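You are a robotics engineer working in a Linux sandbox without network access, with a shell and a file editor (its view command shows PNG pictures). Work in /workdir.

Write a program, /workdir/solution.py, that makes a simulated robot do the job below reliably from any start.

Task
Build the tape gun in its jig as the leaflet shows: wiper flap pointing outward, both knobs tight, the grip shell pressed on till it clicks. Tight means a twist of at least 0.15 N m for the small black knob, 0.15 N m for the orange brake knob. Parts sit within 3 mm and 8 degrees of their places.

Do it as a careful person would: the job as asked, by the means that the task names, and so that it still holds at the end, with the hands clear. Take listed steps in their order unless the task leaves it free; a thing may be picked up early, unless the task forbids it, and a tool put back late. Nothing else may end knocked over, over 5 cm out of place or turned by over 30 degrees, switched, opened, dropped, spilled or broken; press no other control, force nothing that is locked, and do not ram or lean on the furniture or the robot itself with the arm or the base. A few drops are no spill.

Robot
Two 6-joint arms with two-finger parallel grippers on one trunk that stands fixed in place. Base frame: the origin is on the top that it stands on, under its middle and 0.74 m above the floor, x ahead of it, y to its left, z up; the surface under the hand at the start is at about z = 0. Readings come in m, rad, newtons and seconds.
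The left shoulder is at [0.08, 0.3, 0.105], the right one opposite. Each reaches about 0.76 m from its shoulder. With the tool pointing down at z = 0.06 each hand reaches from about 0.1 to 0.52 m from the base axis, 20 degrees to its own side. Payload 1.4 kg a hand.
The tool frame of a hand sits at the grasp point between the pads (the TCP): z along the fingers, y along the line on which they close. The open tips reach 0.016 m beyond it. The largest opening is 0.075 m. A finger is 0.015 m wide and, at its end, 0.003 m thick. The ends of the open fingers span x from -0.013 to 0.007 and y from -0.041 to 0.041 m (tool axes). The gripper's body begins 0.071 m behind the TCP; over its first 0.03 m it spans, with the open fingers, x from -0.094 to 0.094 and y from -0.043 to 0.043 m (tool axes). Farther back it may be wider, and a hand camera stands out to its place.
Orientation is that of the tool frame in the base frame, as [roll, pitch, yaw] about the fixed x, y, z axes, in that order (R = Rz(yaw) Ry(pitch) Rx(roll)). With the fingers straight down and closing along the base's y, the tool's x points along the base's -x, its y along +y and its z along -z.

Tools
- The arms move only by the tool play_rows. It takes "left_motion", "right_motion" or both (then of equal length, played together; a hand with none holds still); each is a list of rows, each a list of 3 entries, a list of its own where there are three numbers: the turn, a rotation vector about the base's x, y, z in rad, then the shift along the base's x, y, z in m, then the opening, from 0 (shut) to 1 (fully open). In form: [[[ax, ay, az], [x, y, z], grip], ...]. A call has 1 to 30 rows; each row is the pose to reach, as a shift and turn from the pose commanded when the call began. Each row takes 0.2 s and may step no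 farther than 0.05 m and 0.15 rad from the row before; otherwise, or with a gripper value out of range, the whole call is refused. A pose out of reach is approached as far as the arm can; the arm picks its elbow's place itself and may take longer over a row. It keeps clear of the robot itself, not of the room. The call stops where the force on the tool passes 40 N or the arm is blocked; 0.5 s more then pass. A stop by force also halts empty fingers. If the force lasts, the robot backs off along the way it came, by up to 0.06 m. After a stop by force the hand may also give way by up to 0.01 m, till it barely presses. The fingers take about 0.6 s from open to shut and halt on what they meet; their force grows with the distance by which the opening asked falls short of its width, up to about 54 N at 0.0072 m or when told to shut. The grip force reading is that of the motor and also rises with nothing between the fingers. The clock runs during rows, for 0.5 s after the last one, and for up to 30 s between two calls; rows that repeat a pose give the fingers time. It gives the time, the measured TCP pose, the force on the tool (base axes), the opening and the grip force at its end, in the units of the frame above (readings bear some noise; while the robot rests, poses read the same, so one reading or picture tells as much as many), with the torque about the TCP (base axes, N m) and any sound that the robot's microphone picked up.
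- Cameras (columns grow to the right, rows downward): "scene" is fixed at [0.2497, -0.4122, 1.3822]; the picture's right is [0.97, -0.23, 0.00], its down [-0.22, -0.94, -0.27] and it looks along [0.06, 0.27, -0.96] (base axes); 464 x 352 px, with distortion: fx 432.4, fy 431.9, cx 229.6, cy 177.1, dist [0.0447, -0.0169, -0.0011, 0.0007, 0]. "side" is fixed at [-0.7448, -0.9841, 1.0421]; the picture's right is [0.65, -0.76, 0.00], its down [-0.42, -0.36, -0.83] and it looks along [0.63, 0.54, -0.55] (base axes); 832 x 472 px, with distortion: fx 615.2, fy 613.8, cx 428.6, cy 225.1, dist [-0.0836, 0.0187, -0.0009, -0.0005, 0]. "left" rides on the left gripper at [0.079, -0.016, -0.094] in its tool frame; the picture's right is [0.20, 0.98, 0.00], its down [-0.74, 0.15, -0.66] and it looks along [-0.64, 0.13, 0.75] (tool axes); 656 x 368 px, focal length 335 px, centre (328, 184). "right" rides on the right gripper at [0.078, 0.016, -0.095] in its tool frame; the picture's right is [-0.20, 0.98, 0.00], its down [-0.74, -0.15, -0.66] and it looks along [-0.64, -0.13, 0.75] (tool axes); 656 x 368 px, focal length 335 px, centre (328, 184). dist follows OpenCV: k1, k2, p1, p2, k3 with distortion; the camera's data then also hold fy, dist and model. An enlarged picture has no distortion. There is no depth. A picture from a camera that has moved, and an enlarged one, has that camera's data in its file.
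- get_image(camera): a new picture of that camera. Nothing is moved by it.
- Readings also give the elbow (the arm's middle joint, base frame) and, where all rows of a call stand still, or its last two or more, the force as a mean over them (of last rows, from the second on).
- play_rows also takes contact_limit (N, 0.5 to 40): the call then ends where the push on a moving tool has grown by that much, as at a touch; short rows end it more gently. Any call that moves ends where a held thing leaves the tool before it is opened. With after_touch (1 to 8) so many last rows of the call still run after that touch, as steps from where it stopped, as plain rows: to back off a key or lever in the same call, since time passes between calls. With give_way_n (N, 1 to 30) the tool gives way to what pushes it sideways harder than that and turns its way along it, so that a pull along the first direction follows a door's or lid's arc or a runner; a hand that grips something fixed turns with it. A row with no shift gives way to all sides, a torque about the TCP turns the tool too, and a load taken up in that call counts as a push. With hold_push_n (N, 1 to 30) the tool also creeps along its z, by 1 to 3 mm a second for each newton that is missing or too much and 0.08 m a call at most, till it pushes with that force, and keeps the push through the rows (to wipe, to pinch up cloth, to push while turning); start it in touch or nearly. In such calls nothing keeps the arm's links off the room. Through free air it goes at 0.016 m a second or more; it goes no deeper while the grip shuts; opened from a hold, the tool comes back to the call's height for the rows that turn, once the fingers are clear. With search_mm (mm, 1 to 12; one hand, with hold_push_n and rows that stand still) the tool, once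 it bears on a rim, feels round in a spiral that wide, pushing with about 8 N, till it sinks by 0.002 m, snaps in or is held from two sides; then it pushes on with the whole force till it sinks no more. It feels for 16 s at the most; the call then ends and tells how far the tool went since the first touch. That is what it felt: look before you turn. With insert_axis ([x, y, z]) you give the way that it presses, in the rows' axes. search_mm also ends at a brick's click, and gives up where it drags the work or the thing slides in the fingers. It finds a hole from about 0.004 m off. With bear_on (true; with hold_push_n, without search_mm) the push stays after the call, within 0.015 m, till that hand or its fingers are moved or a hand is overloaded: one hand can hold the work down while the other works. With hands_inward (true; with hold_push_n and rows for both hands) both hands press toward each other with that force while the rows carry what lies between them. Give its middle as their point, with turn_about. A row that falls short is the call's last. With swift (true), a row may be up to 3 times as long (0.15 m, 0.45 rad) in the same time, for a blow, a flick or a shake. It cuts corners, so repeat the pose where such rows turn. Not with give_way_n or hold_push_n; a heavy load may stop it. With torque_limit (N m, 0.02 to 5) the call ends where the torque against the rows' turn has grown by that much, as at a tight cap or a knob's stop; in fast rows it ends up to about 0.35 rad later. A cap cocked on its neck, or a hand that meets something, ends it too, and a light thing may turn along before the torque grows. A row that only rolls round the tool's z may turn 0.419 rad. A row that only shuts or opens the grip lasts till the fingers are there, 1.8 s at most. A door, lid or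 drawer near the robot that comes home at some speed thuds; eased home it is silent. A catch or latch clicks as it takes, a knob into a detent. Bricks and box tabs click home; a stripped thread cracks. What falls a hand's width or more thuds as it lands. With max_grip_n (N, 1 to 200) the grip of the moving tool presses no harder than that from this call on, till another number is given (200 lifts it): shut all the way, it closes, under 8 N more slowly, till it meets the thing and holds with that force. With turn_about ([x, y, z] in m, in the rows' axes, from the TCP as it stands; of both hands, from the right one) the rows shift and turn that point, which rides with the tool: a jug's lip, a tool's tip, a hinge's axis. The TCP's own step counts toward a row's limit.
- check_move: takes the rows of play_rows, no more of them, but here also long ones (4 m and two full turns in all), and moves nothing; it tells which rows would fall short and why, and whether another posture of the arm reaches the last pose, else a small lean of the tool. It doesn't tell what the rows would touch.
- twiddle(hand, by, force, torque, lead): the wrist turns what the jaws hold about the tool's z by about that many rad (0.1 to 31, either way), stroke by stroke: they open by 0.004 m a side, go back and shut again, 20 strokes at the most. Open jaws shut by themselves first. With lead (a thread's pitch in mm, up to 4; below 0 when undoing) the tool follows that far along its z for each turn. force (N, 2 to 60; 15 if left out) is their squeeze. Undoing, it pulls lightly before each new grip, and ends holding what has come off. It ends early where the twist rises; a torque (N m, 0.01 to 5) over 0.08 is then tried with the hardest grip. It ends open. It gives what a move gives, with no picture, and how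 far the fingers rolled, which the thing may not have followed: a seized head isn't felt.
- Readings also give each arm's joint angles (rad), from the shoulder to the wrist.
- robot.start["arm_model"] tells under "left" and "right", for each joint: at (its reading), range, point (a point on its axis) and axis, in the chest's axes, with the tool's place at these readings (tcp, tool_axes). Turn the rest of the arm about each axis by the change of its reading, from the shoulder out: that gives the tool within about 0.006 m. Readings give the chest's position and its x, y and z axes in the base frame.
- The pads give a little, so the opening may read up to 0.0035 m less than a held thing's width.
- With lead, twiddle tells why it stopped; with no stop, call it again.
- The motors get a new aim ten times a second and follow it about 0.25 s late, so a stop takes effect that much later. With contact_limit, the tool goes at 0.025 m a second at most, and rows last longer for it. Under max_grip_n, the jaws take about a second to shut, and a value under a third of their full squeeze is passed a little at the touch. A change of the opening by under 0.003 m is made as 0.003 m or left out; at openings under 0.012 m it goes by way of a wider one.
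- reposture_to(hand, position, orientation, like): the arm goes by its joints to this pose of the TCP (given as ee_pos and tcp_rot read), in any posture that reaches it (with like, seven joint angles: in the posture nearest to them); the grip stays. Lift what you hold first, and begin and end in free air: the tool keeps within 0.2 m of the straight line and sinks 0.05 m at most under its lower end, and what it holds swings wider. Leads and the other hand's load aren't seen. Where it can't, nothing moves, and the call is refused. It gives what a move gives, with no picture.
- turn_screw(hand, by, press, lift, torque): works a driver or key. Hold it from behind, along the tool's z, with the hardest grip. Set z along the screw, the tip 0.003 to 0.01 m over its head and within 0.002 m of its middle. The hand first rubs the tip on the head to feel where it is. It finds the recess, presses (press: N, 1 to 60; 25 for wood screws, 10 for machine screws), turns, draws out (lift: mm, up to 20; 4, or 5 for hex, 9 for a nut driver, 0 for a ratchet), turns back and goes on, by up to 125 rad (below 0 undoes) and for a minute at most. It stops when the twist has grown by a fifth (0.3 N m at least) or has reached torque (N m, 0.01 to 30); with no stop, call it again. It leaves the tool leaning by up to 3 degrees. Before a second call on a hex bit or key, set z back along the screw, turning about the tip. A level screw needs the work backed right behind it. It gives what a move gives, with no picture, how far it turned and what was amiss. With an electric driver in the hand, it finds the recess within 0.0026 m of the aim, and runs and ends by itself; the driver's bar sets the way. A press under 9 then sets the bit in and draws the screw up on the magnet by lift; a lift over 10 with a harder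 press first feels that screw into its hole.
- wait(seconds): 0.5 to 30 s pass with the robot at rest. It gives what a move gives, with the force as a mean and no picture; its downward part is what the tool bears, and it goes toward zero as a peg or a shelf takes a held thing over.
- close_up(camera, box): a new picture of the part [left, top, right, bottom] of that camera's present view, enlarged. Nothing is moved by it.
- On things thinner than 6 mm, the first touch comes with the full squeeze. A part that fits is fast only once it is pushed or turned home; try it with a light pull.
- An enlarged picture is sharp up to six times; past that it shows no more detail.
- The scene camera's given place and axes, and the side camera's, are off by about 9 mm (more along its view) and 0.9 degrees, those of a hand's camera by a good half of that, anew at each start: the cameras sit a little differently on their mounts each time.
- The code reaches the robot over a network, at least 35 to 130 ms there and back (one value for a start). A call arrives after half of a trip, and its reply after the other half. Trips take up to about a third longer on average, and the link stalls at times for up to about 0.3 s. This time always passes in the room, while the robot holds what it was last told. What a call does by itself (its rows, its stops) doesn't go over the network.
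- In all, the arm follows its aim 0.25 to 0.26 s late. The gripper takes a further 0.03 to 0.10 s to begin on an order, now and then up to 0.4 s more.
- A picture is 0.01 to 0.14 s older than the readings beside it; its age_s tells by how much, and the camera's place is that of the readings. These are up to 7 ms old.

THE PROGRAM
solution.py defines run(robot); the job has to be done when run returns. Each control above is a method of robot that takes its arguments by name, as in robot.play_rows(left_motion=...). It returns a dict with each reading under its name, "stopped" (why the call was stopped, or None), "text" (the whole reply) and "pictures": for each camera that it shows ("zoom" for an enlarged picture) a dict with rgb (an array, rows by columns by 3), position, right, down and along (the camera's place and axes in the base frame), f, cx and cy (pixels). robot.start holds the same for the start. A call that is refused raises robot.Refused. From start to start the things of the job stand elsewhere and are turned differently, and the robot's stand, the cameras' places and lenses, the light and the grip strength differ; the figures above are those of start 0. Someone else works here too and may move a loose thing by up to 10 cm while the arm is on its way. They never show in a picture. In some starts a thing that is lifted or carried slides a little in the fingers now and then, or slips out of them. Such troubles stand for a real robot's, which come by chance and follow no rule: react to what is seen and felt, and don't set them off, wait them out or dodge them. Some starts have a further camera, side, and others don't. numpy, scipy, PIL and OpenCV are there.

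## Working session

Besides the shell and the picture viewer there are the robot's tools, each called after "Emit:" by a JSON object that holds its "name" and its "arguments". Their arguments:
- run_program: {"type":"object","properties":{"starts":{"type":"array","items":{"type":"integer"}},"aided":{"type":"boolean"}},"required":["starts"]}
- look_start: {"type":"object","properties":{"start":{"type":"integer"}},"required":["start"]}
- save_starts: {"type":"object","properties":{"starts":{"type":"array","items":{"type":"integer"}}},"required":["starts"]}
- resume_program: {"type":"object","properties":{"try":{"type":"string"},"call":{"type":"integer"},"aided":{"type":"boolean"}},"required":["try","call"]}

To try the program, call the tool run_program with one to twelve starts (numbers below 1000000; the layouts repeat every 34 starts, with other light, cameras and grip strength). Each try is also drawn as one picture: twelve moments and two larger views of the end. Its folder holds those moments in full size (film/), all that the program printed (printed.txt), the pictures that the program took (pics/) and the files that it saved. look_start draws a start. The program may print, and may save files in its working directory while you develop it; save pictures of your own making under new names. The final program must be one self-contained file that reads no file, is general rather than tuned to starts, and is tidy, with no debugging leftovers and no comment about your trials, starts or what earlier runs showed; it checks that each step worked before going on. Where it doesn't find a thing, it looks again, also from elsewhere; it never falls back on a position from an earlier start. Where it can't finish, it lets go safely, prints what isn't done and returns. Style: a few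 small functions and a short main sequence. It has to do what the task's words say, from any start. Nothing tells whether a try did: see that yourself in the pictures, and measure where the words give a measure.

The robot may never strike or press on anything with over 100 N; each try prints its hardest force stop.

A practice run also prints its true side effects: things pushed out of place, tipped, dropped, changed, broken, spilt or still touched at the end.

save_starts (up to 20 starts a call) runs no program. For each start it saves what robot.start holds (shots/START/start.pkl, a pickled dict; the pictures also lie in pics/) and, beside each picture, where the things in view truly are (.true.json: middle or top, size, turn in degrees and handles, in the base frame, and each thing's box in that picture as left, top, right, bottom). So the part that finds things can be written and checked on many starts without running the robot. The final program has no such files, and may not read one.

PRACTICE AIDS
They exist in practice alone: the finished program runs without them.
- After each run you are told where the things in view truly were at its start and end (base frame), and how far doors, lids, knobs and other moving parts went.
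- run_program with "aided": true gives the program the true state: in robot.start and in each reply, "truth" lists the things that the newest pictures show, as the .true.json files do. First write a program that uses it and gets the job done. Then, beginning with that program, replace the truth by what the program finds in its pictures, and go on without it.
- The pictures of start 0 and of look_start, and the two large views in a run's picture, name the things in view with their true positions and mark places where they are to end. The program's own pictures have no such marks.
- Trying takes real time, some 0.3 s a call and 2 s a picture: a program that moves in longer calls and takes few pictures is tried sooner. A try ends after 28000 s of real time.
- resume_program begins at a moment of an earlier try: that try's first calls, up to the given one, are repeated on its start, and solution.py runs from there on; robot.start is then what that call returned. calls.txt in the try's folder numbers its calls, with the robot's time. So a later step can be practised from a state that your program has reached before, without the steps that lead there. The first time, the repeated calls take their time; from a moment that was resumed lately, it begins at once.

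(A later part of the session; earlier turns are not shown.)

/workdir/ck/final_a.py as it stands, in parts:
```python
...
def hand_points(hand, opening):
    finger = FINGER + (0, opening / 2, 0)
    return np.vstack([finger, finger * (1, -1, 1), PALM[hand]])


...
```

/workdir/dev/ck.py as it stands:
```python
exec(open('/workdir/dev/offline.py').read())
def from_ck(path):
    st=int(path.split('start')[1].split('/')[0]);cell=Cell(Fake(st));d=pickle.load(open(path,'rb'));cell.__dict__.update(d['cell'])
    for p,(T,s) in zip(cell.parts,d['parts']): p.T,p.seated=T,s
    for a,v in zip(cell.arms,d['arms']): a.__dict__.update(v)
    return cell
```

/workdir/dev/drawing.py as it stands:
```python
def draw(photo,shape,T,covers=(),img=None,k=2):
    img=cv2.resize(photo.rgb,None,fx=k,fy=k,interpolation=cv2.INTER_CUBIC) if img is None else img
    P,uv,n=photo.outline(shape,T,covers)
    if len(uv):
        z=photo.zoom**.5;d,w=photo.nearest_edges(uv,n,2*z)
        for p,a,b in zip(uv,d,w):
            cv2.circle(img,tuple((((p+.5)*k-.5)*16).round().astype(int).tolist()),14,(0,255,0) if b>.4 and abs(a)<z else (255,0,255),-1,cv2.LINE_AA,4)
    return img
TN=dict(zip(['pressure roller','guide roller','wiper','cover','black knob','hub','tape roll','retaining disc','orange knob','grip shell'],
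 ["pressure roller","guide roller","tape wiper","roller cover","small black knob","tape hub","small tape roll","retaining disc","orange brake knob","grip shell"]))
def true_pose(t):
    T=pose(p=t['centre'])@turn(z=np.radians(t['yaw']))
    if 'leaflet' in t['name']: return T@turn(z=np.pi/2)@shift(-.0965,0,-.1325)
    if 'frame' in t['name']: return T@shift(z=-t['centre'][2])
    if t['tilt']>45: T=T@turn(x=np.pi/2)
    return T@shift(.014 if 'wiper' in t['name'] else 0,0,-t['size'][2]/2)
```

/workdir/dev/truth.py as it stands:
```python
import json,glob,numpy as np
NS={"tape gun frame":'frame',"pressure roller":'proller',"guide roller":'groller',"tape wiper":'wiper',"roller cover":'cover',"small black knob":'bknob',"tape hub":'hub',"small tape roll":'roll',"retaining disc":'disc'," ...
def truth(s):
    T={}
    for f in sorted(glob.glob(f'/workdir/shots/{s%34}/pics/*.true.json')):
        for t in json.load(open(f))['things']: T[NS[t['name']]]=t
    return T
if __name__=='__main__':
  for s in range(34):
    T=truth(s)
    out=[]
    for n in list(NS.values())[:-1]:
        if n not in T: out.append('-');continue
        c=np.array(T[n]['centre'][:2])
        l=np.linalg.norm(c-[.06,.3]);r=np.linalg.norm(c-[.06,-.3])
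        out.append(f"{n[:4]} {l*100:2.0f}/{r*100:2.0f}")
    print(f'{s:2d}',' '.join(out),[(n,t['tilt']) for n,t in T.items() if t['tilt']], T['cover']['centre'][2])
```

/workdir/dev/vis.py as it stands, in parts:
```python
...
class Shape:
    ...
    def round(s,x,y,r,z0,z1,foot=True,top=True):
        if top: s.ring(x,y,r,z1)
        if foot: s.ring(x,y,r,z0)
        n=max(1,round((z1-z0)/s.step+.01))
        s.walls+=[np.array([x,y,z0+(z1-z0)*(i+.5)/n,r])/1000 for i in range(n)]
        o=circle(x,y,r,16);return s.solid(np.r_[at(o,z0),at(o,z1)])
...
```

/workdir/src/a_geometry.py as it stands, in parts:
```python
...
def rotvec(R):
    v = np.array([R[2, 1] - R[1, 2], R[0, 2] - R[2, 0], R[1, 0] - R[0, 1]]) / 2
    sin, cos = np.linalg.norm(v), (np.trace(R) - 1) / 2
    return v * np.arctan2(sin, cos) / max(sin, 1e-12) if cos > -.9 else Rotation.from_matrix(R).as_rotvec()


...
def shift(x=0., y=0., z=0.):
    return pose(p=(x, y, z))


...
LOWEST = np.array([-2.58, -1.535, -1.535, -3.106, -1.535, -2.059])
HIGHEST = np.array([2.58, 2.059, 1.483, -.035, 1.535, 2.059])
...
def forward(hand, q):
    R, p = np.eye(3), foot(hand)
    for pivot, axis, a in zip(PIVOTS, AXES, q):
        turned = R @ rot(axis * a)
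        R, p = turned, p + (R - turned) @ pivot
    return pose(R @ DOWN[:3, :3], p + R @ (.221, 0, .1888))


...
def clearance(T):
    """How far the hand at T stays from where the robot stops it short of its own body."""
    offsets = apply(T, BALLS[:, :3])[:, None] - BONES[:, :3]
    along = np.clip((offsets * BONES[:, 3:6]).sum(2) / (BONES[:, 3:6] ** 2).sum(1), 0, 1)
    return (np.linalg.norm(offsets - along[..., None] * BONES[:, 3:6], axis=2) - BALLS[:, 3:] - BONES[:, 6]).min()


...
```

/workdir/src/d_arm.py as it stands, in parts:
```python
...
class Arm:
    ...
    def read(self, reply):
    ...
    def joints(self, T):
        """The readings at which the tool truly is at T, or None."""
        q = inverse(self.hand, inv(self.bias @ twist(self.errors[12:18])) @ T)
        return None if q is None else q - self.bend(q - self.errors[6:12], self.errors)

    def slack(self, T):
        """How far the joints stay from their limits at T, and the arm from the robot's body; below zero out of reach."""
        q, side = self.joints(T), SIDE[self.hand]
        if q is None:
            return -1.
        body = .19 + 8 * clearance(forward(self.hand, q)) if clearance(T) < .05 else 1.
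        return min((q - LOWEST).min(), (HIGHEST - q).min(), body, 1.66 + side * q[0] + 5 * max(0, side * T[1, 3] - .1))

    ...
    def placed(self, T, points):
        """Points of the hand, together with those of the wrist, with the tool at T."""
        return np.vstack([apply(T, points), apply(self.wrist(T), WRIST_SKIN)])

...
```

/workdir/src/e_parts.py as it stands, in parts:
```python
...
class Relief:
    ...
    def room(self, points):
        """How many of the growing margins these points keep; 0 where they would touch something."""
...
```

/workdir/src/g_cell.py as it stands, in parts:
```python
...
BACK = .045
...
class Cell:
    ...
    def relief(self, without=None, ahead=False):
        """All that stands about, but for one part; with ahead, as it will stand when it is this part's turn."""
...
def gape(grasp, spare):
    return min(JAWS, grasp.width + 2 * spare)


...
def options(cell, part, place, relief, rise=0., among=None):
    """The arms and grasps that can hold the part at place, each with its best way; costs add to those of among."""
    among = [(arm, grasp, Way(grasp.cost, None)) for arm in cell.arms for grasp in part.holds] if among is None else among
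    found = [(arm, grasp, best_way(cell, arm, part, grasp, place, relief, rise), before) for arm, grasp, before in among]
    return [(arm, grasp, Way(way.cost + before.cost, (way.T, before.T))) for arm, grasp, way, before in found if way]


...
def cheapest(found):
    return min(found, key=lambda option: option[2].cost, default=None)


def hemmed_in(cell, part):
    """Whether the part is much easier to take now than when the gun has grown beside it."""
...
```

```bash
cd /workdir && grep -n -B12 -A3 "out of reach" runs/042_start256/log.txt | cut -c1-170 | head -60; head -16 runs/042_start256/log.txt | cut -c1-150; ls runs/042_start256/ runs/042_start256/fits | head -80; cat dev/harness.py
```

```text
48-[107]    down 0 [ 0.1  1.4 35.2] [ 0.6  0.4 -0.2]
49-[108]    down 0 [-0.3  0.8 18.8] [ 0.9 -0.1  0. ]
50-[109]    down 0 [-0.5  0.8  2.1] [ 0.3 -0.5 -1.1]
51-[113]    fit 27 jig share 0.69 n 699 d [ 0.6  0.6 -0.4]
52-[114]    fit 28 pressure roller share 0.72 n 137 d [ 0.   0.7 -1.6] z [   4.1   -1.3 1000. ]
53-[114]    placed [ 0.7 -1.6  4.3] 
54-[114] checkpoint on pressure roller real 290
55-[114] checkpoint done pressure roller real 290
56-[126] guide roller left cost 0.4  [ 0.1504  0.0868 -0.9848] [ 0.1711 -0.0297 -0.9848]
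57-[130]    fit 29 guide roller share 0.83 n 178 d [ 5.4 12.6 -1.4] z [   9.8   -1.3 1000. ]
58-[130] guide roller left cost 0.4  [ 0.141   0.0884 -0.9861] [ 0.1711 -0.0297 -0.9848]
59-[134]    fit 30 guide roller share 0.83 n 183 d [-0.9  1.6  0.4] z [   8.3   -3.3 1000. ]
60:[135] TROUBLE a move is out of reach 
61-[151]    jig not seen 0.0 0
62-[152]    lies {0: (0.41, 143), 1: (0.84, 190)}
63-[153]    fit 31 guide roller share 0.84 n 194 d [-0.2 -0.4  0.5] z [   6.     0.2 1000. ]
[4] mount left 0.94 [ 4.1 -2.5 -0.5  7.3 -0.2  0.8]
[8] mount right 0.91 [-4.8 -1.3 10.3  6.8  2.6  1.9]
[18] jig 0.9
[18] leaflet 410
[18] found orange knob 0.98 [331.9  -3.9  -0. ] 1.0
[18] found tape roll 0.97 [ 434.  -189.5   -0. ] 1.0
[18] found retaining disc 0.96 [141.6 -51.6  -0. ] 1.0
[18] found hub 0.93 [416.9   5.6  -0. ] 1.0
[18] found cover 0.88 [419.2 413.7  15. ] 1.0
[18] found wiper 0.87 [369.2 486.6  -0. ] 1.0
[18] found grip shell 0.73 [192.2  58.1  -0. ] 1.0
[18] found guide roller 0.99 [498.3 503.1  -0. ] 1.0
[18] found black knob 0.68 [211. 272.  -0.] 1.0
[30] found pressure roller 0.85 [161.7 394.2  -0. ] 1.0
[34]    fit 1 jig share 0.73 n 949 d [ 10.  -20.9   6. ]
[36]    fit 2 jig share 0.70 n 1026 d [ 0.1 -0.9 -0.7]
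runs/042_start256/:
calls.txt
ck_done_black_knob.pkl
ck_done_cover.pkl
ck_done_grip_shell.pkl
ck_done_guide_roller.pkl
ck_done_hub.pkl
ck_done_orange_knob.pkl
ck_done_pressure_roller.pkl
ck_done_retaining_disc.pkl
ck_done_tape_roll.pkl
ck_done_wiper.pkl
ck_on_black_knob.pkl
ck_on_cover.pkl
ck_on_grip_shell.pkl
ck_on_guide_roller.pkl
ck_on_hub.pkl
ck_on_orange_knob.pkl
ck_on_pressure_roller.pkl
ck_on_retaining_disc.pkl
ck_on_tape_roll.pkl
ck_on_wiper.pkl
ck_ready.pkl
film
film.png
fits
log.jsonl
log.txt
pics
printed.txt
scene1.pkl
scene10.pkl
scene11.pkl
scene12.pkl
scene13.pkl
scene14.pkl
scene15.pkl
scene16.pkl
scene17.pkl
scene2.pkl
scene3.pkl
scene4.pkl
scene5.pkl
scene6.pkl
scene7.pkl
scene8.pkl
scene9.pkl
solution.py

runs/042_start256/fits:
001.jpg
001.pkl
002.jpg
002.pkl
003.jpg
003.pkl
004.jpg
004.pkl
005.jpg
005.pkl
006.jpg
006.pkl
007.jpg
007.pkl
008.jpg
008.pkl
009.jpg
009.pkl
010.jpg
010.pkl
011.jpg
011.pkl
012.jpg
012.pkl
013.jpg
013.pkl
014.jpg
014.pkl
015.jpg
015.pkl


# ---------------------------------------------------------------- dev harness
import json as _json, pickle as _pickle, os as _os, sys as _sys, time as _time, traceback as _tb
np.set_printoptions(precision=4, suppress=True, linewidth=170)
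_sys.path.insert(0, '/workdir/dev')
from truth import NS
exec(open('/workdir/dev/drawing.py').read())
_log = open('log.txt', 'w'); _state = dict(n=0, k=0, truth={}, t0=_time.time())
def note(*a): print('[%d]' % _state['n'], *a, file=_log, flush=True)
def keep(tag, photo, shape, found, covers=(), **kw):
    _state['k'] += 1
    note('   fit', _state['k'], tag, 'share %.2f n %d' % (found.share, found.count), *['%s %s' % (k, (np.array(v) * 1000).round(1)) for k, v in kw.items()])
    _os.makedirs('fits', exist_ok=True)
    _pickle.dump(dict(tag=tag, png=cv2.imencode('.png', photo.rgb)[1], f=photo.f, centre=photo.centre, zoom=photo.zoom, T=found.T, share=found.share, covers=[(c.solids, T, g) for c, T, g in covers], kw=kw), open('fits/%03d.pkl' % _state['k'], 'wb'))
    cv2.imwrite('fits/%03d.jpg' % _state['k'], draw(photo, shape, found.T, covers, k=1.5)[::-1, ::-1, ::-1])
class Logged:
    def __init__(s, robot):
        s.r = robot; s.start = robot.start; s.Refused = robot.Refused; s.f = open('log.jsonl', 'w'); s.w('start', {}, robot.start)
    def w(s, name, kw, r):
        for t in r.get('truth', []): _state['truth'][t['name']] = t
        d = {k: v for k, v in r.items() if k not in ('pictures', 'arm_model')}
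        _state['last'] = d
        if 'left_opening' in d: _state['reading'] = d
        s.f.write(_json.dumps({'n': _state['n'], 'call': name, 'kw': kw, 'r': d}, default=lambda o: o.tolist() if hasattr(o, 'tolist') else str(o)) + '\n'); s.f.flush()
    def __getattr__(s, name):
        def f(**kw):
            _state['n'] += 1
            r = getattr(s.r, name)(**kw); s.w(name, kw, r); return r
        return f
def _start():
    return _os.getcwd().split('start')[-1].split('_')[0]
def checkpoint(cell, tag):
    d = dict(n=_state['n'], arms=[{k: v for k, v in a.__dict__.items() if k not in ('robot', 'load')} for a in cell.arms],
             loads=[a.load and (a.load[0].name,) + tuple(a.load[1:]) for a in cell.arms],
             parts=[(p.T, p.seated) for p in cell.parts], cell={k: v for k, v in cell.__dict__.items() if k not in ('robot', 'arms', 'parts', 'failed', 'trying', 'calm')}, extra=[(p.upset, p.missed_at) for p in cell.parts], failed=[(a.hand, T) for a, T in cell.failed])
    _pickle.dump(d, open('ck_%s.pkl' % tag.replace(' ', '_'), 'wb')); note('checkpoint', tag, 'real %.0f' % (_time.time() - _state['t0']))
def restore(cell, path):
    d = _pickle.load(open(path, 'rb')); _state['n'] = d['n']; cell.__dict__.update(d['cell'])
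    cell.failed = [(cell.arms[h == 'right'], T) for h, T in d.get('failed', [])]
    for p, e in zip(cell.parts, d.get('extra', [])): p.upset, p.missed_at = bool(e[0]) and not p.seated, e[1]
    for p, (T, s) in zip(cell.parts, d['parts']): p.T, p.seated = T, s
    for a, v, l in zip(cell.arms, d['arms'], d['loads']):
        a.rests = 0; a.parked = False; a.offsets = []; a.__dict__.update(v); a.load = l and Load([p for p in cell.parts if p.name == l[0]][0], *l[1:])
def from_truth(cell):
    from truth import truth
    T = truth(int(_start()))
    cell.jig = true_pose(T['frame']); cell.leaflet = true_pose(T['leaflet']) if 'leaflet' in T else None
    for p in cell.parts: p.T = true_pose(T[NS[TN[p.name]]])
def mm(x): return (np.array(x) * 1000).round(1)
def truth_of(part, cell):
    t = _state['truth'].get(TN[part.name])
    if t is None: return ''
    f = _state['truth'].get('tape gun frame')
    return 'true %s yaw %s tilt %s' % (mm((inv(true_pose(f)) @ true_pose(t) - part.seat)[:3, 3]), t['yaw'], t['tilt']) if f else ''
def said(r): return [l for l in r['text'].split('\n') if not l.startswith(('left_', 'right_', 'chest'))]
def keep_scene(pictures):
    _state['scenes'] = _state.get('scenes', 0) + 1
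    ps = [dict({k: v for k, v in p.items() if k != 'rgb'}, png=cv2.imencode('.png', p['rgb'])[1]) for p in pictures]
    _pickle.dump(dict(tiles=ps, last=_state['last'], reading=_state.get('reading')), open('scene%d.pkl' % _state['scenes'], 'wb'))
RESUME = None
def resumed(cell, todo):
    if not RESUME: return todo
    restore(cell, RESUME)
    for a in cell.arms: a.read(cell.robot.start) if a.hand + '_opening' in cell.robot.start else None
    k = sum(p.seated for p in cell.parts)
    return todo[k if 'ck_on' not in RESUME else k - 1:]
```

```bash
cd /workdir && cat > /tmp/t8.py <<'E'
exec(open('/workdir/dev/ck.py').read())
for run in '042_start246','042_start280','042_start314','040_start212':
  for ck in 'ready','done_pressure_roller','done_wiper','done_cover','done_retaining_disc':
    cell=from_ck('runs/%s/ck_%s.pkl'%(run,ck))
    w=cell.parts[8];s=''
    for arm in cell.arms:
        o=[x for x in options(cell,w,w.T,cell.relief(w)) if x[0] is arm]
        b=cheapest(o)
        s+=' %s n=%d '%(arm.hand,len(o))+('%.1f tilt %.0f'%(b[2].cost,np.degrees(np.arccos(-b[2].T[0][2,2]))) if b else '')
    print(run,ck,hemmed_in(cell,w),s)
E
python3 /tmp/t8.py
```

```text
042_start246 ready False  left n=0  right n=0 
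042_start246 done_pressure_roller False  left n=0  right n=0 
042_start246 done_wiper False  left n=0  right n=0 
042_start246 done_cover False  left n=0  right n=0 
042_start246 done_retaining_disc False  left n=0  right n=0 
042_start280 ready False  left n=0  right n=0 
042_start280 done_pressure_roller False  left n=0  right n=0 
042_start280 done_wiper False  left n=0  right n=0 
042_start280 done_cover False  left n=0  right n=0 
042_start280 done_retaining_disc False  left n=0  right n=0 
042_start314 ready False  left n=0  right n=4 4.6 tilt 0
042_start314 done_pressure_roller False  left n=0  right n=4 4.6 tilt 0
042_start314 done_wiper False  left n=0  right n=4 4.7 tilt 0
042_start314 done_cover False  left n=0  right n=4 4.7 tilt 0
042_start314 done_retaining_disc False  left n=0  right n=4 4.7 tilt 0
040_start212 ready False  left n=0  right n=3 8.7 tilt 30
040_start212 done_pressure_roller False  left n=0  right n=3 8.7 tilt 30
040_start212 done_wiper False  left n=0  right n=3 8.6 tilt 30
040_start212 done_cover False  left n=0  right n=3 8.6 tilt 30
040_start212 done_retaining_disc False  left n=0  right n=3 8.6 tilt 30
```

```bash
cd /workdir && cat > /tmp/t8.py <<'E'
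exec(open('/workdir/dev/ck.py').read())
for run in '042_start246','042_start280':
    cell=from_ck('runs/%s/ck_ready.pkl'%run)
    w=cell.parts[8];rel=cell.relief(w)
    print(run,w.T[:3,3],cell.jig[:3,3],np.degrees(rotvec(w.T[:3,:3])[2]))
    for arm in cell.arms:
        print(arm.hand,arm.errors[6:18].round(3))
        for g in w.holds[:8]:
            for k,spin in enumerate(w.turns):
                T=w.T@spin@g.T
                q=arm.joints(T)
                if q is None: continue
                lim=np.minimum(q-LOWEST,HIGHEST-q)
                if lim.min()<-.15: continue
                pl=arm.placed(T,hand_points(arm.hand,gape(g,.007)))
                s=[arm.slack(T@shift(z=-b)) for b in (0,BACK/2,BACK)]+[arm.slack(shift(z=.012)@T)]
                if min(s)<-.3 and min(s)>-1: continue
                print('  tilt %3.0f k%d'%(np.degrees(np.arccos(-T[2,2])),k),q.round(2),'lim %.2f j%d'%(lim.min(),lim.argmin()),'clr %.3f'%clearance(forward(arm.hand,q)),np.round(s,2),[rel.room(pl-T[:3,2]*b) for b in (0,BACK/2,BACK)],'%.3f'%pl[:,2].min())
E
python3 /tmp/t8.py
```

```text
042_start246 [ 0.2181 -0.2929 -0.    ] [ 0.3311 -0.2538 -0.    ] 3.8077841180528975
left [-0.008 -0.011 -0.031  0.039  0.008 -0.075 -0.002 -0.018 -0.008  0.013 -0.005 -0.004]
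  tilt  40 k4 [-1.26  0.86 -0.47 -1.12 -0.17 -0.1 ] lim 1.07 j2 clr 0.039 [0.4  0.41 0.42 0.4 ] [0, 3, 4] 0.004
  tilt  50 k4 [-1.24  0.73 -0.14 -1.49 -0.2  -0.08] lim 1.33 j1 clr 0.043 [0.42 0.43 0.44 0.42] [0, 3, 4] -0.000
  tilt  50 k5 [-1.44  0.97 -0.63 -0.96  0.68  0.86] lim 0.85 j4 clr -0.035 [-0.09 -0.06  0.07 -0.04] [0, 0, 0] -0.000
right [ 0.003  0.005 -0.019  0.028 -0.036 -0.001 -0.005 -0.014 -0.003 -0.001 -0.011 -0.004]
  tilt  20 k0 [ 0.3   0.2   0.6  -0.48 -0.06  0.27] lim 0.44 j3 clr 0.058 [0.44 0.35 0.26 0.39] [0, 0, 2] 0.003
  tilt  20 k1 [ 0.66 -0.07  0.87 -0.62 -0.24  0.95] lim 0.59 j3 clr 0.049 [0.58 0.48 0.38 0.53] [0, 3, 4] 0.003
  tilt  20 k2 [ 0.72 -0.71  1.23 -0.68 -0.28  1.98] lim 0.08 j5 clr -0.006 [0.08 0.11 0.07 0.07] [0, 0, 0] 0.003
  tilt  20 k3 [-0.4  -0.82  1.26 -0.66  0.32 -2.18] lim -0.12 j5 clr -0.010 [-0.12 -0.04  0.02 -0.12] [0, 0, 0] 0.003
  tilt  20 k4 [-0.43 -0.12  0.92 -0.64  0.34 -1.05] lim 0.57 j2 clr 0.047 [0.57 0.5  0.39 0.55] [0, 3, 4] 0.003
  tilt  20 k5 [-0.09  0.18  0.62 -0.49  0.16 -0.35] lim 0.46 j3 clr 0.063 [0.46 0.36 0.27 0.41] [0, 3, 4] 0.003
  tilt  10 k0 [ 0.27  0.02  0.71 -0.59 -0.02  0.32] lim 0.56 j3 clr 0.037 [0.48 0.46 0.37 0.5 ] [0, 3, 4] 0.003
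  tilt  10 k1 [ 0.53 -0.2   0.91 -0.65 -0.11  1.1 ] lim 0.57 j2 clr 0.050 [0.57 0.51 0.41 0.56] [0, 3, 4] 0.003
  tilt  10 k2 [ 0.5  -0.64  1.14 -0.63 -0.1   2.2 ] lim -0.14 j5 clr 0.003 [-0.14 -0.11 -0.08 -0.14] [0, 0, 0] 0.003
  tilt  10 k4 [-0.29 -0.24  0.94 -0.66  0.2  -1.2 ] lim 0.54 j2 clr 0.044 [0.54 0.51 0.41 0.55] [0, 3, 4] 0.003
  tilt  10 k5 [-0.05  0.01  0.73 -0.6   0.11 -0.4 ] lim 0.56 j3 clr 0.045 [0.55 0.46 0.37 0.51] [0, 3, 4] 0.003
  tilt   0 k0 [ 0.22 -0.16  0.83 -0.7   0.04  0.37] lim 0.65 j2 clr 0.018 [0.34 0.39 0.46 0.36] [0, 0, 0] 0.003
  tilt   0 k1 [ 0.38 -0.29  0.93 -0.66  0.04  1.26] lim 0.55 j2 clr 0.047 [0.55 0.52 0.42 0.56] [0, 3, 4] 0.003
  tilt   0 k4 [-0.13 -0.32  0.95 -0.65  0.04 -1.37] lim 0.53 j2 clr 0.042 [0.53 0.51 0.41 0.53] [0, 3, 4] 0.003
  tilt   0 k5 [ 0.01 -0.16  0.84 -0.7   0.04 -0.47] lim 0.64 j2 clr 0.030 [0.43 0.48 0.46 0.45] [0, 3, 4] 0.003
  tilt  10 k0 [ 0.16 -0.34  0.94 -0.78  0.11  0.42] lim 0.54 j2 clr 0.006 [0.24 0.25 0.3  0.25] [0, 0, 0] 0.003
  tilt  10 k1 [ 0.21 -0.35  0.94 -0.64  0.21  1.43] lim 0.54 j2 clr 0.044 [0.54 0.5  0.4  0.54] [0, 3, 4] 0.003
  tilt  10 k4 [ 0.05 -0.35  0.94 -0.62 -0.14 -1.56] lim 0.50 j5 clr 0.040 [0.5  0.48 0.38 0.5 ] [0, 3, 4] 0.003
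  tilt  10 k5 [ 0.09 -0.34  0.94 -0.77 -0.05 -0.54] lim 0.54 j2 clr 0.021 [0.36 0.38 0.44 0.37] [0, 3, 3] 0.003
  tilt  20 k0 [ 0.07 -0.53  1.05 -0.85  0.21  0.49] lim 0.43 j2 clr -0.000 [0.19 0.17 0.19 0.19] [0, 0, 0] 0.003
  tilt  20 k1 [ 0.02 -0.34  0.94 -0.6   0.39  1.62] lim 0.44 j5 clr 0.041 [0.44 0.39 0.34 0.44] [0, 3, 4] 0.003
  tilt  20 k4 [ 0.24 -0.31  0.92 -0.57 -0.3  -1.75] lim 0.31 j5 clr 0.039 [0.31 0.26 0.22 0.31] [0, 3, 4] 0.003
  tilt  20 k5 [ 0.2  -0.51  1.04 -0.83 -0.17 -0.62] lim 0.44 j2 clr 0.018 [0.34 0.33 0.37 0.34] [0, 3, 3] 0.003
  tilt  30 k0 [-0.05 -0.72  1.15 -0.9   0.34  0.57] lim 0.33 j2 clr -0.002 [0.17 0.16 0.17 0.17] [0, 0, 0] 0.004
  tilt  30 k1 [-0.16 -0.27  0.92 -0.54  0.54  1.83] lim 0.22 j5 clr 0.040 [0.22 0.15 0.09 0.22] [0, 3, 4] 0.004
  tilt  30 k4 [ 0.41 -0.22  0.89 -0.49 -0.45 -1.96] lim 0.10 j5 clr 0.039 [ 0.1   0.03 -0.03  0.1 ] [0, 3, 4] 0.004
  tilt  30 k5 [ 0.34 -0.67  1.13 -0.87 -0.33 -0.73] lim 0.35 j2 clr 0.010 [0.27 0.35 0.33 0.34] [0, 0, 0] 0.004
  tilt  40 k0 [-0.22 -0.88  1.25 -0.91  0.52  0.68] lim 0.24 j2 clr -0.005 [0.15 0.16 0.17 0.17] [0, 0, 0] 0.004
  tilt  40 k1 [-0.32 -0.15  0.89 -0.45  0.67  2.06] lim -0.00 j5 clr 0.040 [-0.   -0.09 -0.16 -0.  ] [0, 3, 4] 0.004
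  tilt  40 k4 [ 0.56 -0.09  0.84 -0.39 -0.56 -2.18] lim -0.12 j5 clr 0.040 [-0.12 -0.19 -0.25 -0.12] [0, 3, 4] 0.004
  tilt  40 k5 [ 0.53 -0.79  1.21 -0.88 -0.53 -0.87] lim 0.27 j2 clr -0.010 [0.11 0.18 0.2  0.17] [0, 0, 0] 0.004
  tilt  50 k0 [-0.45 -1.01  1.33 -0.89  0.75  0.83] lim 0.16 j2 clr -0.015 [ 0.07 -0.02 -0.    0.08] [0, 0, 0] -0.000
  tilt  50 k5 [ 0.77 -0.84  1.28 -0.85 -0.76 -1.06] lim 0.20 j2 clr -0.021 [0.02 0.03 0.08 0.04] [0, 0, 0] -0.000
042_start280 [ 0.2354 -0.2731 -0.    ] [ 0.3485 -0.2312  0.    ] 3.6316637544574135
left [ 0.01  -0.017 -0.013  0.032  0.01  -0.076  0.005 -0.003 -0.007  0.012 -0.004 -0.   ]
  tilt  40 k4 [-1.25  0.86 -0.47 -1.12 -0.18 -0.12] lim 1.06 j2 clr 0.040 [0.41 0.41 0.42 0.41] [0, 3, 4] 0.004
  tilt  40 k5 [-1.39  1.12 -1.   -0.64  0.52  0.87] lim 0.54 j2 clr -0.016 [ 0.07  0.15  0.18 -1.  ] [0, 0, 0] 0.004
  tilt  50 k4 [-1.24  0.74 -0.15 -1.49 -0.23 -0.1 ] lim 1.31 j4 clr 0.043 [0.42 0.43 0.44 0.42] [0, 3, 4] -0.000
  tilt  50 k5 [-1.44  0.95 -0.59 -1.    0.67  0.83] lim 0.87 j4 clr -0.033 [-0.07 -0.04  0.08 -0.03] [0, 0, 0] -0.000
right [ 0.008  0.002 -0.028  0.035 -0.037  0.002  0.01   0.002 -0.004  0.002 -0.009  0.01 ]
  tilt  20 k0 [ 0.3   0.19  0.61 -0.48 -0.05  0.26] lim 0.44 j3 clr 0.055 [0.44 0.35 0.26 0.39] [0, 0, 2] 0.003
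  tilt  20 k1 [ 0.65 -0.07  0.87 -0.62 -0.24  0.93] lim 0.58 j3 clr 0.046 [0.58 0.47 0.37 0.52] [0, 3, 4] 0.003
  tilt  20 k2 [ 0.74 -0.7   1.23 -0.67 -0.28  1.94] lim 0.12 j5 clr -0.007 [0.12 0.1  0.07 0.12] [0, 0, 0] 0.003
  tilt  20 k3 [-0.4  -0.84  1.26 -0.65  0.32 -2.21] lim -0.15 j5 clr -0.013 [-0.15 -0.07  0.   -0.15] [0, 0, 0] 0.003
  tilt  20 k4 [-0.44 -0.14  0.93 -0.64  0.34 -1.06] lim 0.55 j2 clr 0.043 [0.55 0.5  0.39 0.55] [0, 3, 4] 0.003
  tilt  20 k5 [-0.1   0.17  0.63 -0.49  0.16 -0.36] lim 0.46 j3 clr 0.062 [0.46 0.36 0.27 0.41] [0, 3, 4] 0.003
  tilt  10 k0 [ 0.26  0.01  0.72 -0.59 -0.01  0.3 ] lim 0.55 j3 clr 0.033 [0.46 0.46 0.36 0.49] [0, 3, 4] 0.003
  tilt  10 k1 [ 0.53 -0.2   0.91 -0.65 -0.11  1.07] lim 0.57 j2 clr 0.048 [0.57 0.5  0.4  0.55] [0, 3, 4] 0.003
  tilt  10 k2 [ 0.51 -0.64  1.15 -0.63 -0.11  2.16] lim -0.10 j5 clr 0.001 [-0.1  -0.07 -0.04 -0.1 ] [0, 0, 0] 0.003
  tilt  10 k4 [-0.3  -0.26  0.95 -0.65  0.2  -1.22] lim 0.53 j2 clr 0.041 [0.52 0.51 0.41 0.52] [0, 3, 4] 0.003
  tilt  10 k5 [-0.05 -0.    0.74 -0.6   0.11 -0.42] lim 0.56 j3 clr 0.044 [0.56 0.46 0.37 0.51] [0, 3, 4] 0.003
  tilt   0 k0 [ 0.22 -0.16  0.84 -0.69  0.04  0.35] lim 0.65 j2 clr 0.015 [0.31 0.36 0.45 0.33] [0, 3, 3] 0.003
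  tilt   0 k1 [ 0.38 -0.3   0.94 -0.66  0.04  1.23] lim 0.55 j2 clr 0.045 [0.55 0.52 0.42 0.56] [0, 3, 4] 0.003
  tilt   0 k4 [-0.13 -0.33  0.96 -0.65  0.03 -1.39] lim 0.52 j2 clr 0.039 [0.5 0.5 0.4 0.5] [0, 3, 4] 0.003
  tilt   0 k5 [ 0.01 -0.18  0.85 -0.69  0.04 -0.49] lim 0.64 j2 clr 0.030 [0.43 0.48 0.45 0.45] [0, 3, 4] 0.003
  tilt  10 k0 [ 0.16 -0.35  0.95 -0.78  0.11  0.4 ] lim 0.53 j2 clr 0.002 [0.21 0.22 0.28 0.21] [0, 0, 0] 0.003
  tilt  10 k1 [ 0.21 -0.36  0.95 -0.64  0.21  1.41] lim 0.54 j2 clr 0.042 [0.52 0.5  0.4  0.53] [0, 3, 4] 0.003
  tilt  10 k4 [ 0.05 -0.36  0.95 -0.61 -0.14 -1.58] lim 0.48 j5 clr 0.037 [0.48 0.46 0.37 0.48] [0, 3, 4] 0.003
  tilt  10 k5 [ 0.09 -0.35  0.95 -0.77 -0.06 -0.56] lim 0.53 j2 clr 0.022 [0.36 0.39 0.45 0.38] [0, 4, 4] 0.003
  tilt  20 k0 [ 0.08 -0.54  1.06 -0.85  0.2   0.46] lim 0.43 j2 clr -0.005 [0.15 0.14 0.16 0.15] [0, 0, 0] 0.003
  tilt  20 k1 [ 0.02 -0.35  0.94 -0.6   0.38  1.6 ] lim 0.46 j5 clr 0.039 [0.46 0.41 0.35 0.46] [0, 3, 4] 0.003
  tilt  20 k4 [ 0.24 -0.32  0.92 -0.56 -0.3  -1.78] lim 0.28 j5 clr 0.037 [0.28 0.23 0.19 0.28] [0, 3, 4] 0.003
  tilt  20 k5 [ 0.2  -0.52  1.04 -0.82 -0.18 -0.65] lim 0.44 j2 clr 0.020 [0.35 0.35 0.38 0.35] [0, 4, 4] 0.003
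  tilt  30 k0 [-0.04 -0.73  1.16 -0.89  0.33  0.54] lim 0.33 j2 clr -0.007 [0.13 0.13 0.14 0.14] [0, 0, 0] 0.004
  tilt  30 k1 [-0.17 -0.29  0.93 -0.54  0.54  1.81] lim 0.25 j5 clr 0.038 [0.25 0.18 0.11 0.25] [0, 3, 4] 0.004
  tilt  30 k4 [ 0.41 -0.23  0.89 -0.48 -0.45 -1.99] lim 0.07 j5 clr 0.037 [ 0.07  0.01 -0.05  0.07] [0, 3, 4] 0.004
  tilt  30 k5 [ 0.35 -0.67  1.13 -0.86 -0.34 -0.76] lim 0.35 j2 clr 0.010 [0.27 0.37 0.32 0.35] [0, 3, 3] 0.004
  tilt  40 k0 [-0.21 -0.91  1.25 -0.91  0.5   0.65] lim 0.23 j2 clr -0.009 [0.12 0.14 0.16 0.14] [0, 0, 0] 0.004
  tilt  40 k1 [-0.33 -0.17  0.9  -0.45  0.67  2.04] lim 0.02 j5 clr 0.037 [ 0.02 -0.07 -0.14  0.02] [0, 3, 4] 0.004
  tilt  40 k4 [ 0.56 -0.09  0.84 -0.38 -0.55 -2.2 ] lim -0.15 j5 clr 0.038 [-0.15 -0.21 -0.28 -0.14] [0, 3, 4] 0.004
  tilt  40 k5 [ 0.55 -0.79  1.21 -0.86 -0.54 -0.91] lim 0.27 j2 clr -0.009 [0.12 0.19 0.19 0.18] [0, 0, 0] 0.004
  tilt  50 k0 [-0.44 -1.04  1.33 -0.88  0.74  0.8 ] lim 0.15 j2 clr -0.019 [ 0.04 -0.05 -0.03  0.05] [0, 0, 0] -0.000
  tilt  50 k5 [ 0.78 -0.82  1.27 -0.83 -0.78 -1.12] lim 0.21 j2 clr -0.020 [0.03 0.05 0.07 0.05] [0, 0, 0] -0.000
```

View /workdir/runs/042_start256/fits/040.jpg

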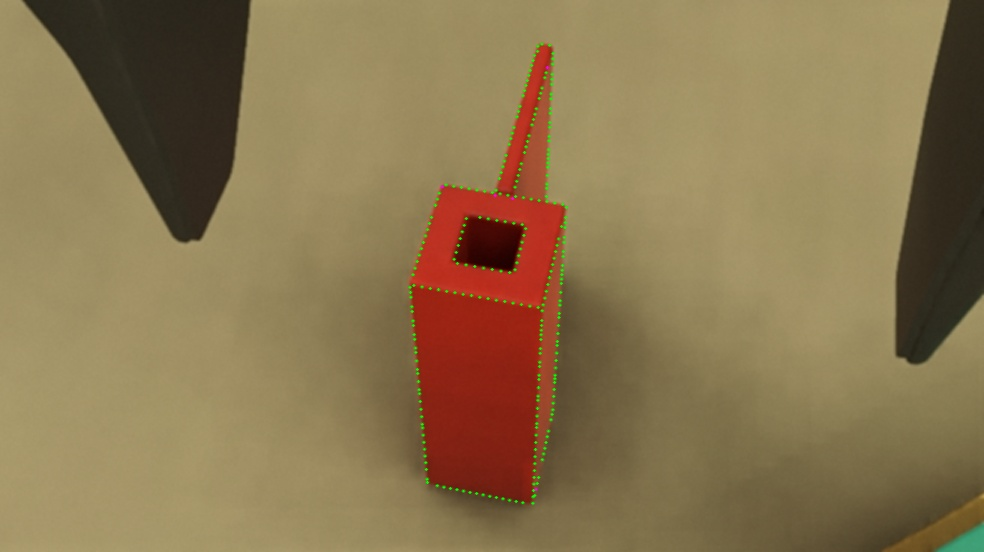

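```bash
cd /workdir && sed -n 60,241p src/b_shapes.py
```

```text
        self.patches.append((at(outline, z) / 1000, colour))
        return self

    def join(self, other):
        self.edge(other.points * 1000, other.tangents)
        self.walls = np.vstack([self.walls, other.walls])
        self.solids, self.planes, self.patches = self.solids + other.solids, self.planes + other.planes, self.patches + other.patches
        return self

    def edges(self, eye):
        """Edge points and their directions, with the outlines that round walls show to this eye."""
        v = eye[:2] - self.walls[:, :2]
        toward = np.arctan2(v[:, 1], v[:, 0])
        aside = np.arccos(np.minimum(self.walls[:, 3] / np.maximum(np.linalg.norm(v, axis=1), 1e-9), 1))
        sides = [self.walls[:, :3] + self.walls[:, 3:] * np.c_[np.cos(a), np.sin(a), 0 * a]
                 for a in (toward + aside, toward - aside)]
        facing = self.sides * eye[2] >= 0
        return np.vstack([self.points[facing], *sides]), np.vstack([self.tangents[facing], np.tile([0, 0, 1.], (2 * len(v), 1))])

    def hides(self, points, eye, grow=-.00025):
        hidden = np.zeros(len(points), bool)
        for planes in self.planes:
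            near, far = points @ planes[:, :3].T + planes[:, 3] - grow, planes[:, :3] @ eye + planes[:, 3] - grow
            t = near / np.where(near == far, 1e-12, near - far)
            enter = np.where(near > 0, np.where(far > 0, 2, t), 0).max(1)
            hidden |= enter < np.where((near <= 0) & (far > 0), t, 1).min(1)
        return hidden

    def contains(self, points, grow=0.):
        return np.any([(points @ p[:, :3].T + p[:, 3]).max(1) < grow for p in self.planes], axis=0)

    def skin(self, spacing):
        """Points spread over the surface."""
        points = []
        for corners in self.solids:
            for triangle in corners[ConvexHull(corners).simplices]:
                n = int(np.ptp(triangle, axis=0).max() / spacing * 2) + 1
                points.append(np.array([(i, j, n - i - j) for i in range(n + 1) for j in range(n + 1 - i)]) / n @ triangle)
        points = np.vstack(points)
        first = np.unique(np.round(points / spacing), axis=0, return_index=True)[1]
        return np.vstack([points[first], *self.solids])


def finger_shape(opening, sides=(-1, 1)):
    shape = Shape(1.5)
    sections = [(15, -7.5, 6.2, 2.6), (-14, -27.5, 6.6, 7.1), (-40, -47, 7, 17.5), (-68, -94, 8, 25)]
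    outline = [(7, 17.45, -40), (6.5, 7.07, -13.8), (6.17, 2.31, 13.9), (5.16, -.13, 14), (-7, 0, 13.9), (-37, 0, -27)]
    for side in sides:
        shape.line(*[(x, side * (y + opening * 500), z) for x, y, z in outline])
        for pair in zip(sections, sections[1:]):
            shape.hull(np.vstack([at(rect(x0, x1, side * opening * 500, side * (y + opening * 500)), z) for z, x0, x1, y in pair]))
    return shape


def palm_shape(hand):
    y = -16 * SIDE[hand]
    camera = (105, -103), (98, -86), (83, -81), (62, -100), (83, -124), (98, -119)
    shape = Shape().block(rect(-94, 10, -50, 50), -215, -68).block(rect(0, 70, y - 12, y + 12), -125, -88)
    return shape.hull([(x, y + side, z) for x, z in camera for side in (-20, 20)])


def base_shape():
    shape = Shape(4.5).loop(rect(-93.4, 95.3, -115.4, 118.6), 11.5).block(rect(-93.4, 95.3, -115.4, 118.6), 0, 11.5)
    shape.step = 3.
    for x, y in (79.3, 62), (5.8, 105.6), (-39.2, 105.7), (.7, 6.6), (-44.2, 6.5), (-79.7, 58.2), (-79.5, 36.2):
        shape.ring(x, y, 4.6, 16.9).block(circle(x, y, 4.6, 12), 11.5, 16.9)
    for x, y in rect(-84.2, 85.6, -106, 110):
        shape.ring(x, y, 3.2, 12.5)
    return shape


def frame_shape():
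    plate = np.array([(74, 84), (74, 39), (56, 12), (-62, 12), (-74, 24), (-74, 90), (-64, 100), (58, 100)])
    shape = Shape(2.).loop(plate, 15).block(plate, 11.5, 15).paint(plate, 15, 'white').paint(rect(20, 52, -99, 16), 39, 'black')
    shape.cylinder(41, 66, 3.86, 15, 92, [15]).ring(41, 66, 3, 94)
    shape.cylinder(-26, 80, 5.86, 15, 66.9, [15, 66.9]).cylinder(-26, 80, 2.95, 66.9, 86.5).ring(-26, 80, 2, 88.3)
    shape.prism(rect(-62.8, -57.2, 77.2, 82.8), 15, 66.8)
    for x, y in (-54, 38), (-20, 26):
        shape.cylinder(x, y, 3.7, 15, 66.5, [15, 66.5]).cylinder(x, y, 2.3, 66.5, 74)
    shape.step = 3.
    shape.prism(rect(21.9, 49.8, -98.7, 4.8), 25.6, 39).prism(rect(18.9, 53, 4.8, 16.1), 11.5, 55.1)
    for y in -18, -78:
        shape.cylinder(36, y, 2.85, 39, 44.7, [39, 44.7])
    return shape.block(rect(20, 52, -100, 5), 11.5, 25)


def stand_shape():
    """The room that the leaflet and its stand take, from the middle of the leaflet's lower edge."""
    shape = Shape()
    for x in range(0, 134, 8):
        shape.block(rect(x, 195, -210, 210), 0, min(265, 2 * x + 16))
    return shape


def rest_shape():
    """The wooden rest beside the jig, in the jig's frame."""
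    shape = Shape().block(rect(-87, 117, 190, 258), 0, 8)
    for x in 42, 89:
        shape.block(rect(x, x + 7, 205, 243), 8, 16)
    for x in -59, -8:
        shape.block(circle(x, 224, 4, 8), 8, 30)
    return shape


def robot_shape():
    """The trunk, its mast and the feet of the arms."""
    shape = Shape().block(circle(0, 0, 55), 0, 60).block(circle(0, 0, 50), 0, 125)
    for z in range(100, 600, 25):
        shape.block(circle(36 - .36 * z, 0, 22, 12), z, z + 25)
    for y in 300, -300:
        shape.block(circle(60, y, 60), 0, 170).block(rect(20, 100, y - 105, y + 105), 0, 12)
    return shape


def roller_shape(r, chamfer):
    shape = Shape().cylinder(0, 0, r, chamfer, 50 - chamfer, [chamfer, 50 - chamfer]).ring(0, 0, 4.5 - chamfer / 2, 50 - chamfer)
    return (shape.ring(0, 0, r - chamfer, 50) if chamfer else shape).paint(circle(0, 0, 4.3), 50, 'any')


def wiper_shape():
    shape = Shape().prism(rect(-7.9, 7.9, -7.9, 7.9), 0, 50).prism(rect(-35.6, -7.9, -1.1, 1.1), 0, 50)
    return shape.loop(rect(-3.7, 3.7, -3.7, 3.7), 50).loop(rect(-3.7, 3.7, -3.7, 3.7), 0)


def cover_shape():
    shape = Shape().prism(rect(-28, 28, -38, 38), .3, 7.9)
    for x, y, r in (14, 26, 3.6), (20, -28, 3.06), (-14, -16, 3.06):
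        shape.only_from(ABOVE).ring(x, y, r, 7.9).only_from(BELOW).ring(x, y, r, 0)
    return shape


def hub_shape():
    shape = Shape().cylinder(0, 0, 27, .5, 2.6, [1, 2.5]).cylinder(0, 0, 18.2, 2.6, 50.6, [50.6])
    shape.ring(0, 0, 16.9, 52).ring(0, 0, 4.47, 50.6).paint(circle(0, 0, 4.5), 52, 'any')
    return shape.only_from(BELOW).ring(0, 0, 26.3, 0).ring(0, 0, 4.47, 0)


def roll_shape():
    shape = Shape().cylinder(0, 0, 29, .2, 47.5, [.2, 47.5]).ring(0, 0, 18.85, 48).ring(0, 0, 21.24, 48)
    return shape.paint(circle(0, 0, 21.2), 48, 'any')


def disc_shape():
    shape = Shape().cylinder(0, 0, 26, .3, 2.4, [2.3]).cylinder(0, 0, 10.96, 2.4, 12.3, [12.3])
    shape.ring(0, 0, 10.26, 13).ring(0, 0, 4.47, 12.4).paint(circle(0, 0, 4.5), 13, 'any')
    return shape.only_from(BELOW).ring(0, 0, 25.8, 0).ring(0, 0, 4.47, 0)


def knob_shape(r, brass, bore):
    lobes = lambda less: circle(0, 0, 1, 48) * (r - less + .05 * r * np.cos(np.arange(48) * np.pi / 4))[:, None]
    shape = Shape(1.6).loop(lobes(0), 14.75).loop(lobes(.95), 15.78).block(circle(0, 0, r * .95, 12), 5.3, 15)
    shape.only_from(BELOW).loop(lobes(.95), 5).loop(lobes(0), 6).only_from(ABOVE).loop(lobes(.3), 5.3)
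    shape.step = .8
    shape.cylinder(0, 0, brass + .72, .4, 5.3, [.3]).ring(0, 0, brass, 16).ring(0, 0, bore + .72, 16).ring(0, 0, bore, 15.25)
    shape.only_from(BELOW).ring(0, 0, brass + .72, .72).ring(0, 0, brass, 0).ring(0, 0, bore + .72, 0).ring(0, 0, bore, .72)
    for z in 0, 16:
        shape.paint(circle(0, 0, brass), z, 'brass').paint(circle(0, 0, bore + .4), z, 'any')
    return shape


def shell_shape():
    shape = Shape().loop(rect(-14.6, 14.6, -49.9, 49.9), .3).loop(rect(-14.8, 14.8, -49.7, 49.7), 13.3)
    shape.block(rect(-14.7, 14.7, -49.8, 49.8), 0, 13.5).block(rect(-12, 12, -47, 47), 13, 15.5)
    for y in range(-36, 37, 12):
        shape.loop(rect(-10, 10, y - 2, y + 2), 16.1).paint(rect(-10, 10, y - 2, y + 2), 16, 'green')
    return shape.only_from(BELOW).ring(0, 30, 3.4, 0).ring(0, -30, 3.4, 0)


BASE, STAND, REST, ROBOT = base_shape(), stand_shape(), rest_shape(), robot_shape()
JIG = Shape().join(BASE).join(frame_shape())
WALL = Shape().block(rect(460, 520, -1000, 1000), 0, 220)
WRIST = Shape().block(rect(-94, 39, -32, 32), -203, -132).block(rect(-41, 39, -35, 35), -275, -200)
WRIST_SKIN = WRIST.skin(.02)
FINGER = finger_shape(0, [1]).skin(.0045)
PALM = {hand: palm_shape(hand).skin(.011) for hand in SIDE}


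def hand_points(hand, opening):
    finger = FINGER + (0, opening / 2, 0)
    return np.vstack([finger, finger * (1, -1, 1), PALM[hand]])
```

```bash
cd /workdir && python3 - <<'E'
import cv2,numpy as np
a=[cv2.imread('runs/042_start246/fits/%03d.jpg'%k) for k in (102,104)]
cv2.imwrite('view/k8.png',np.hstack([cv2.resize(x,None,fx=.7,fy=.7) for x in a]))
E
```

```text
(no output)
```

View /workdir/view/k8.png

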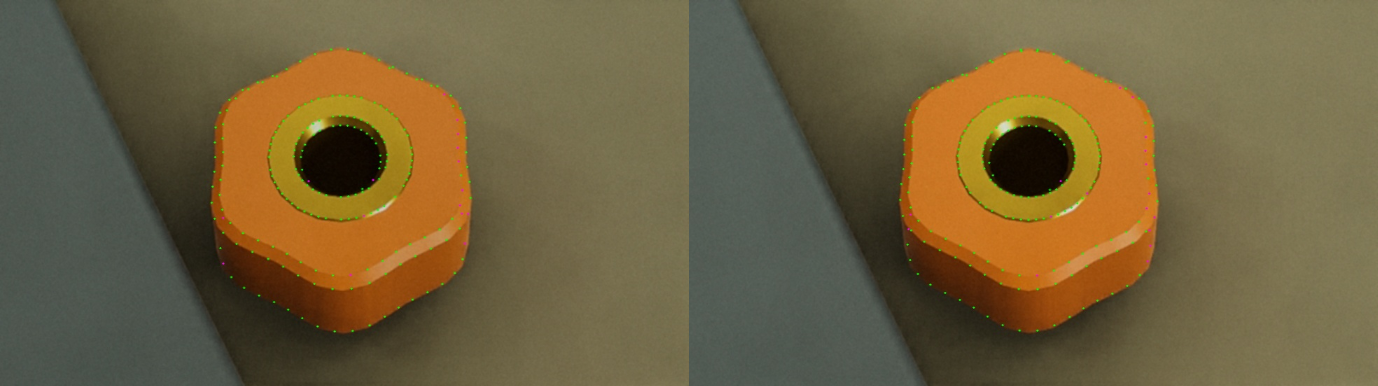

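```bash
cd /workdir && grep -h "stroke" runs/042_*/log.txt | awk '{print int($4*2)/2}' | sort -n | uniq -c; grep -h -A3 "knob .* cost" runs/042_*/log.txt | grep shut | awk '{print $3}' | sort -n | uniq -c
```

```text
      1 21
     83 21.5
     61 22
     10 27
     96 27.5
     51 28
      1 21.8
      4 21.9
      6 22.0
      2 22.1
      1 27.7
      3 27.8
      2 27.9
      4 28.0
      2 28.1
      3 28.2
```

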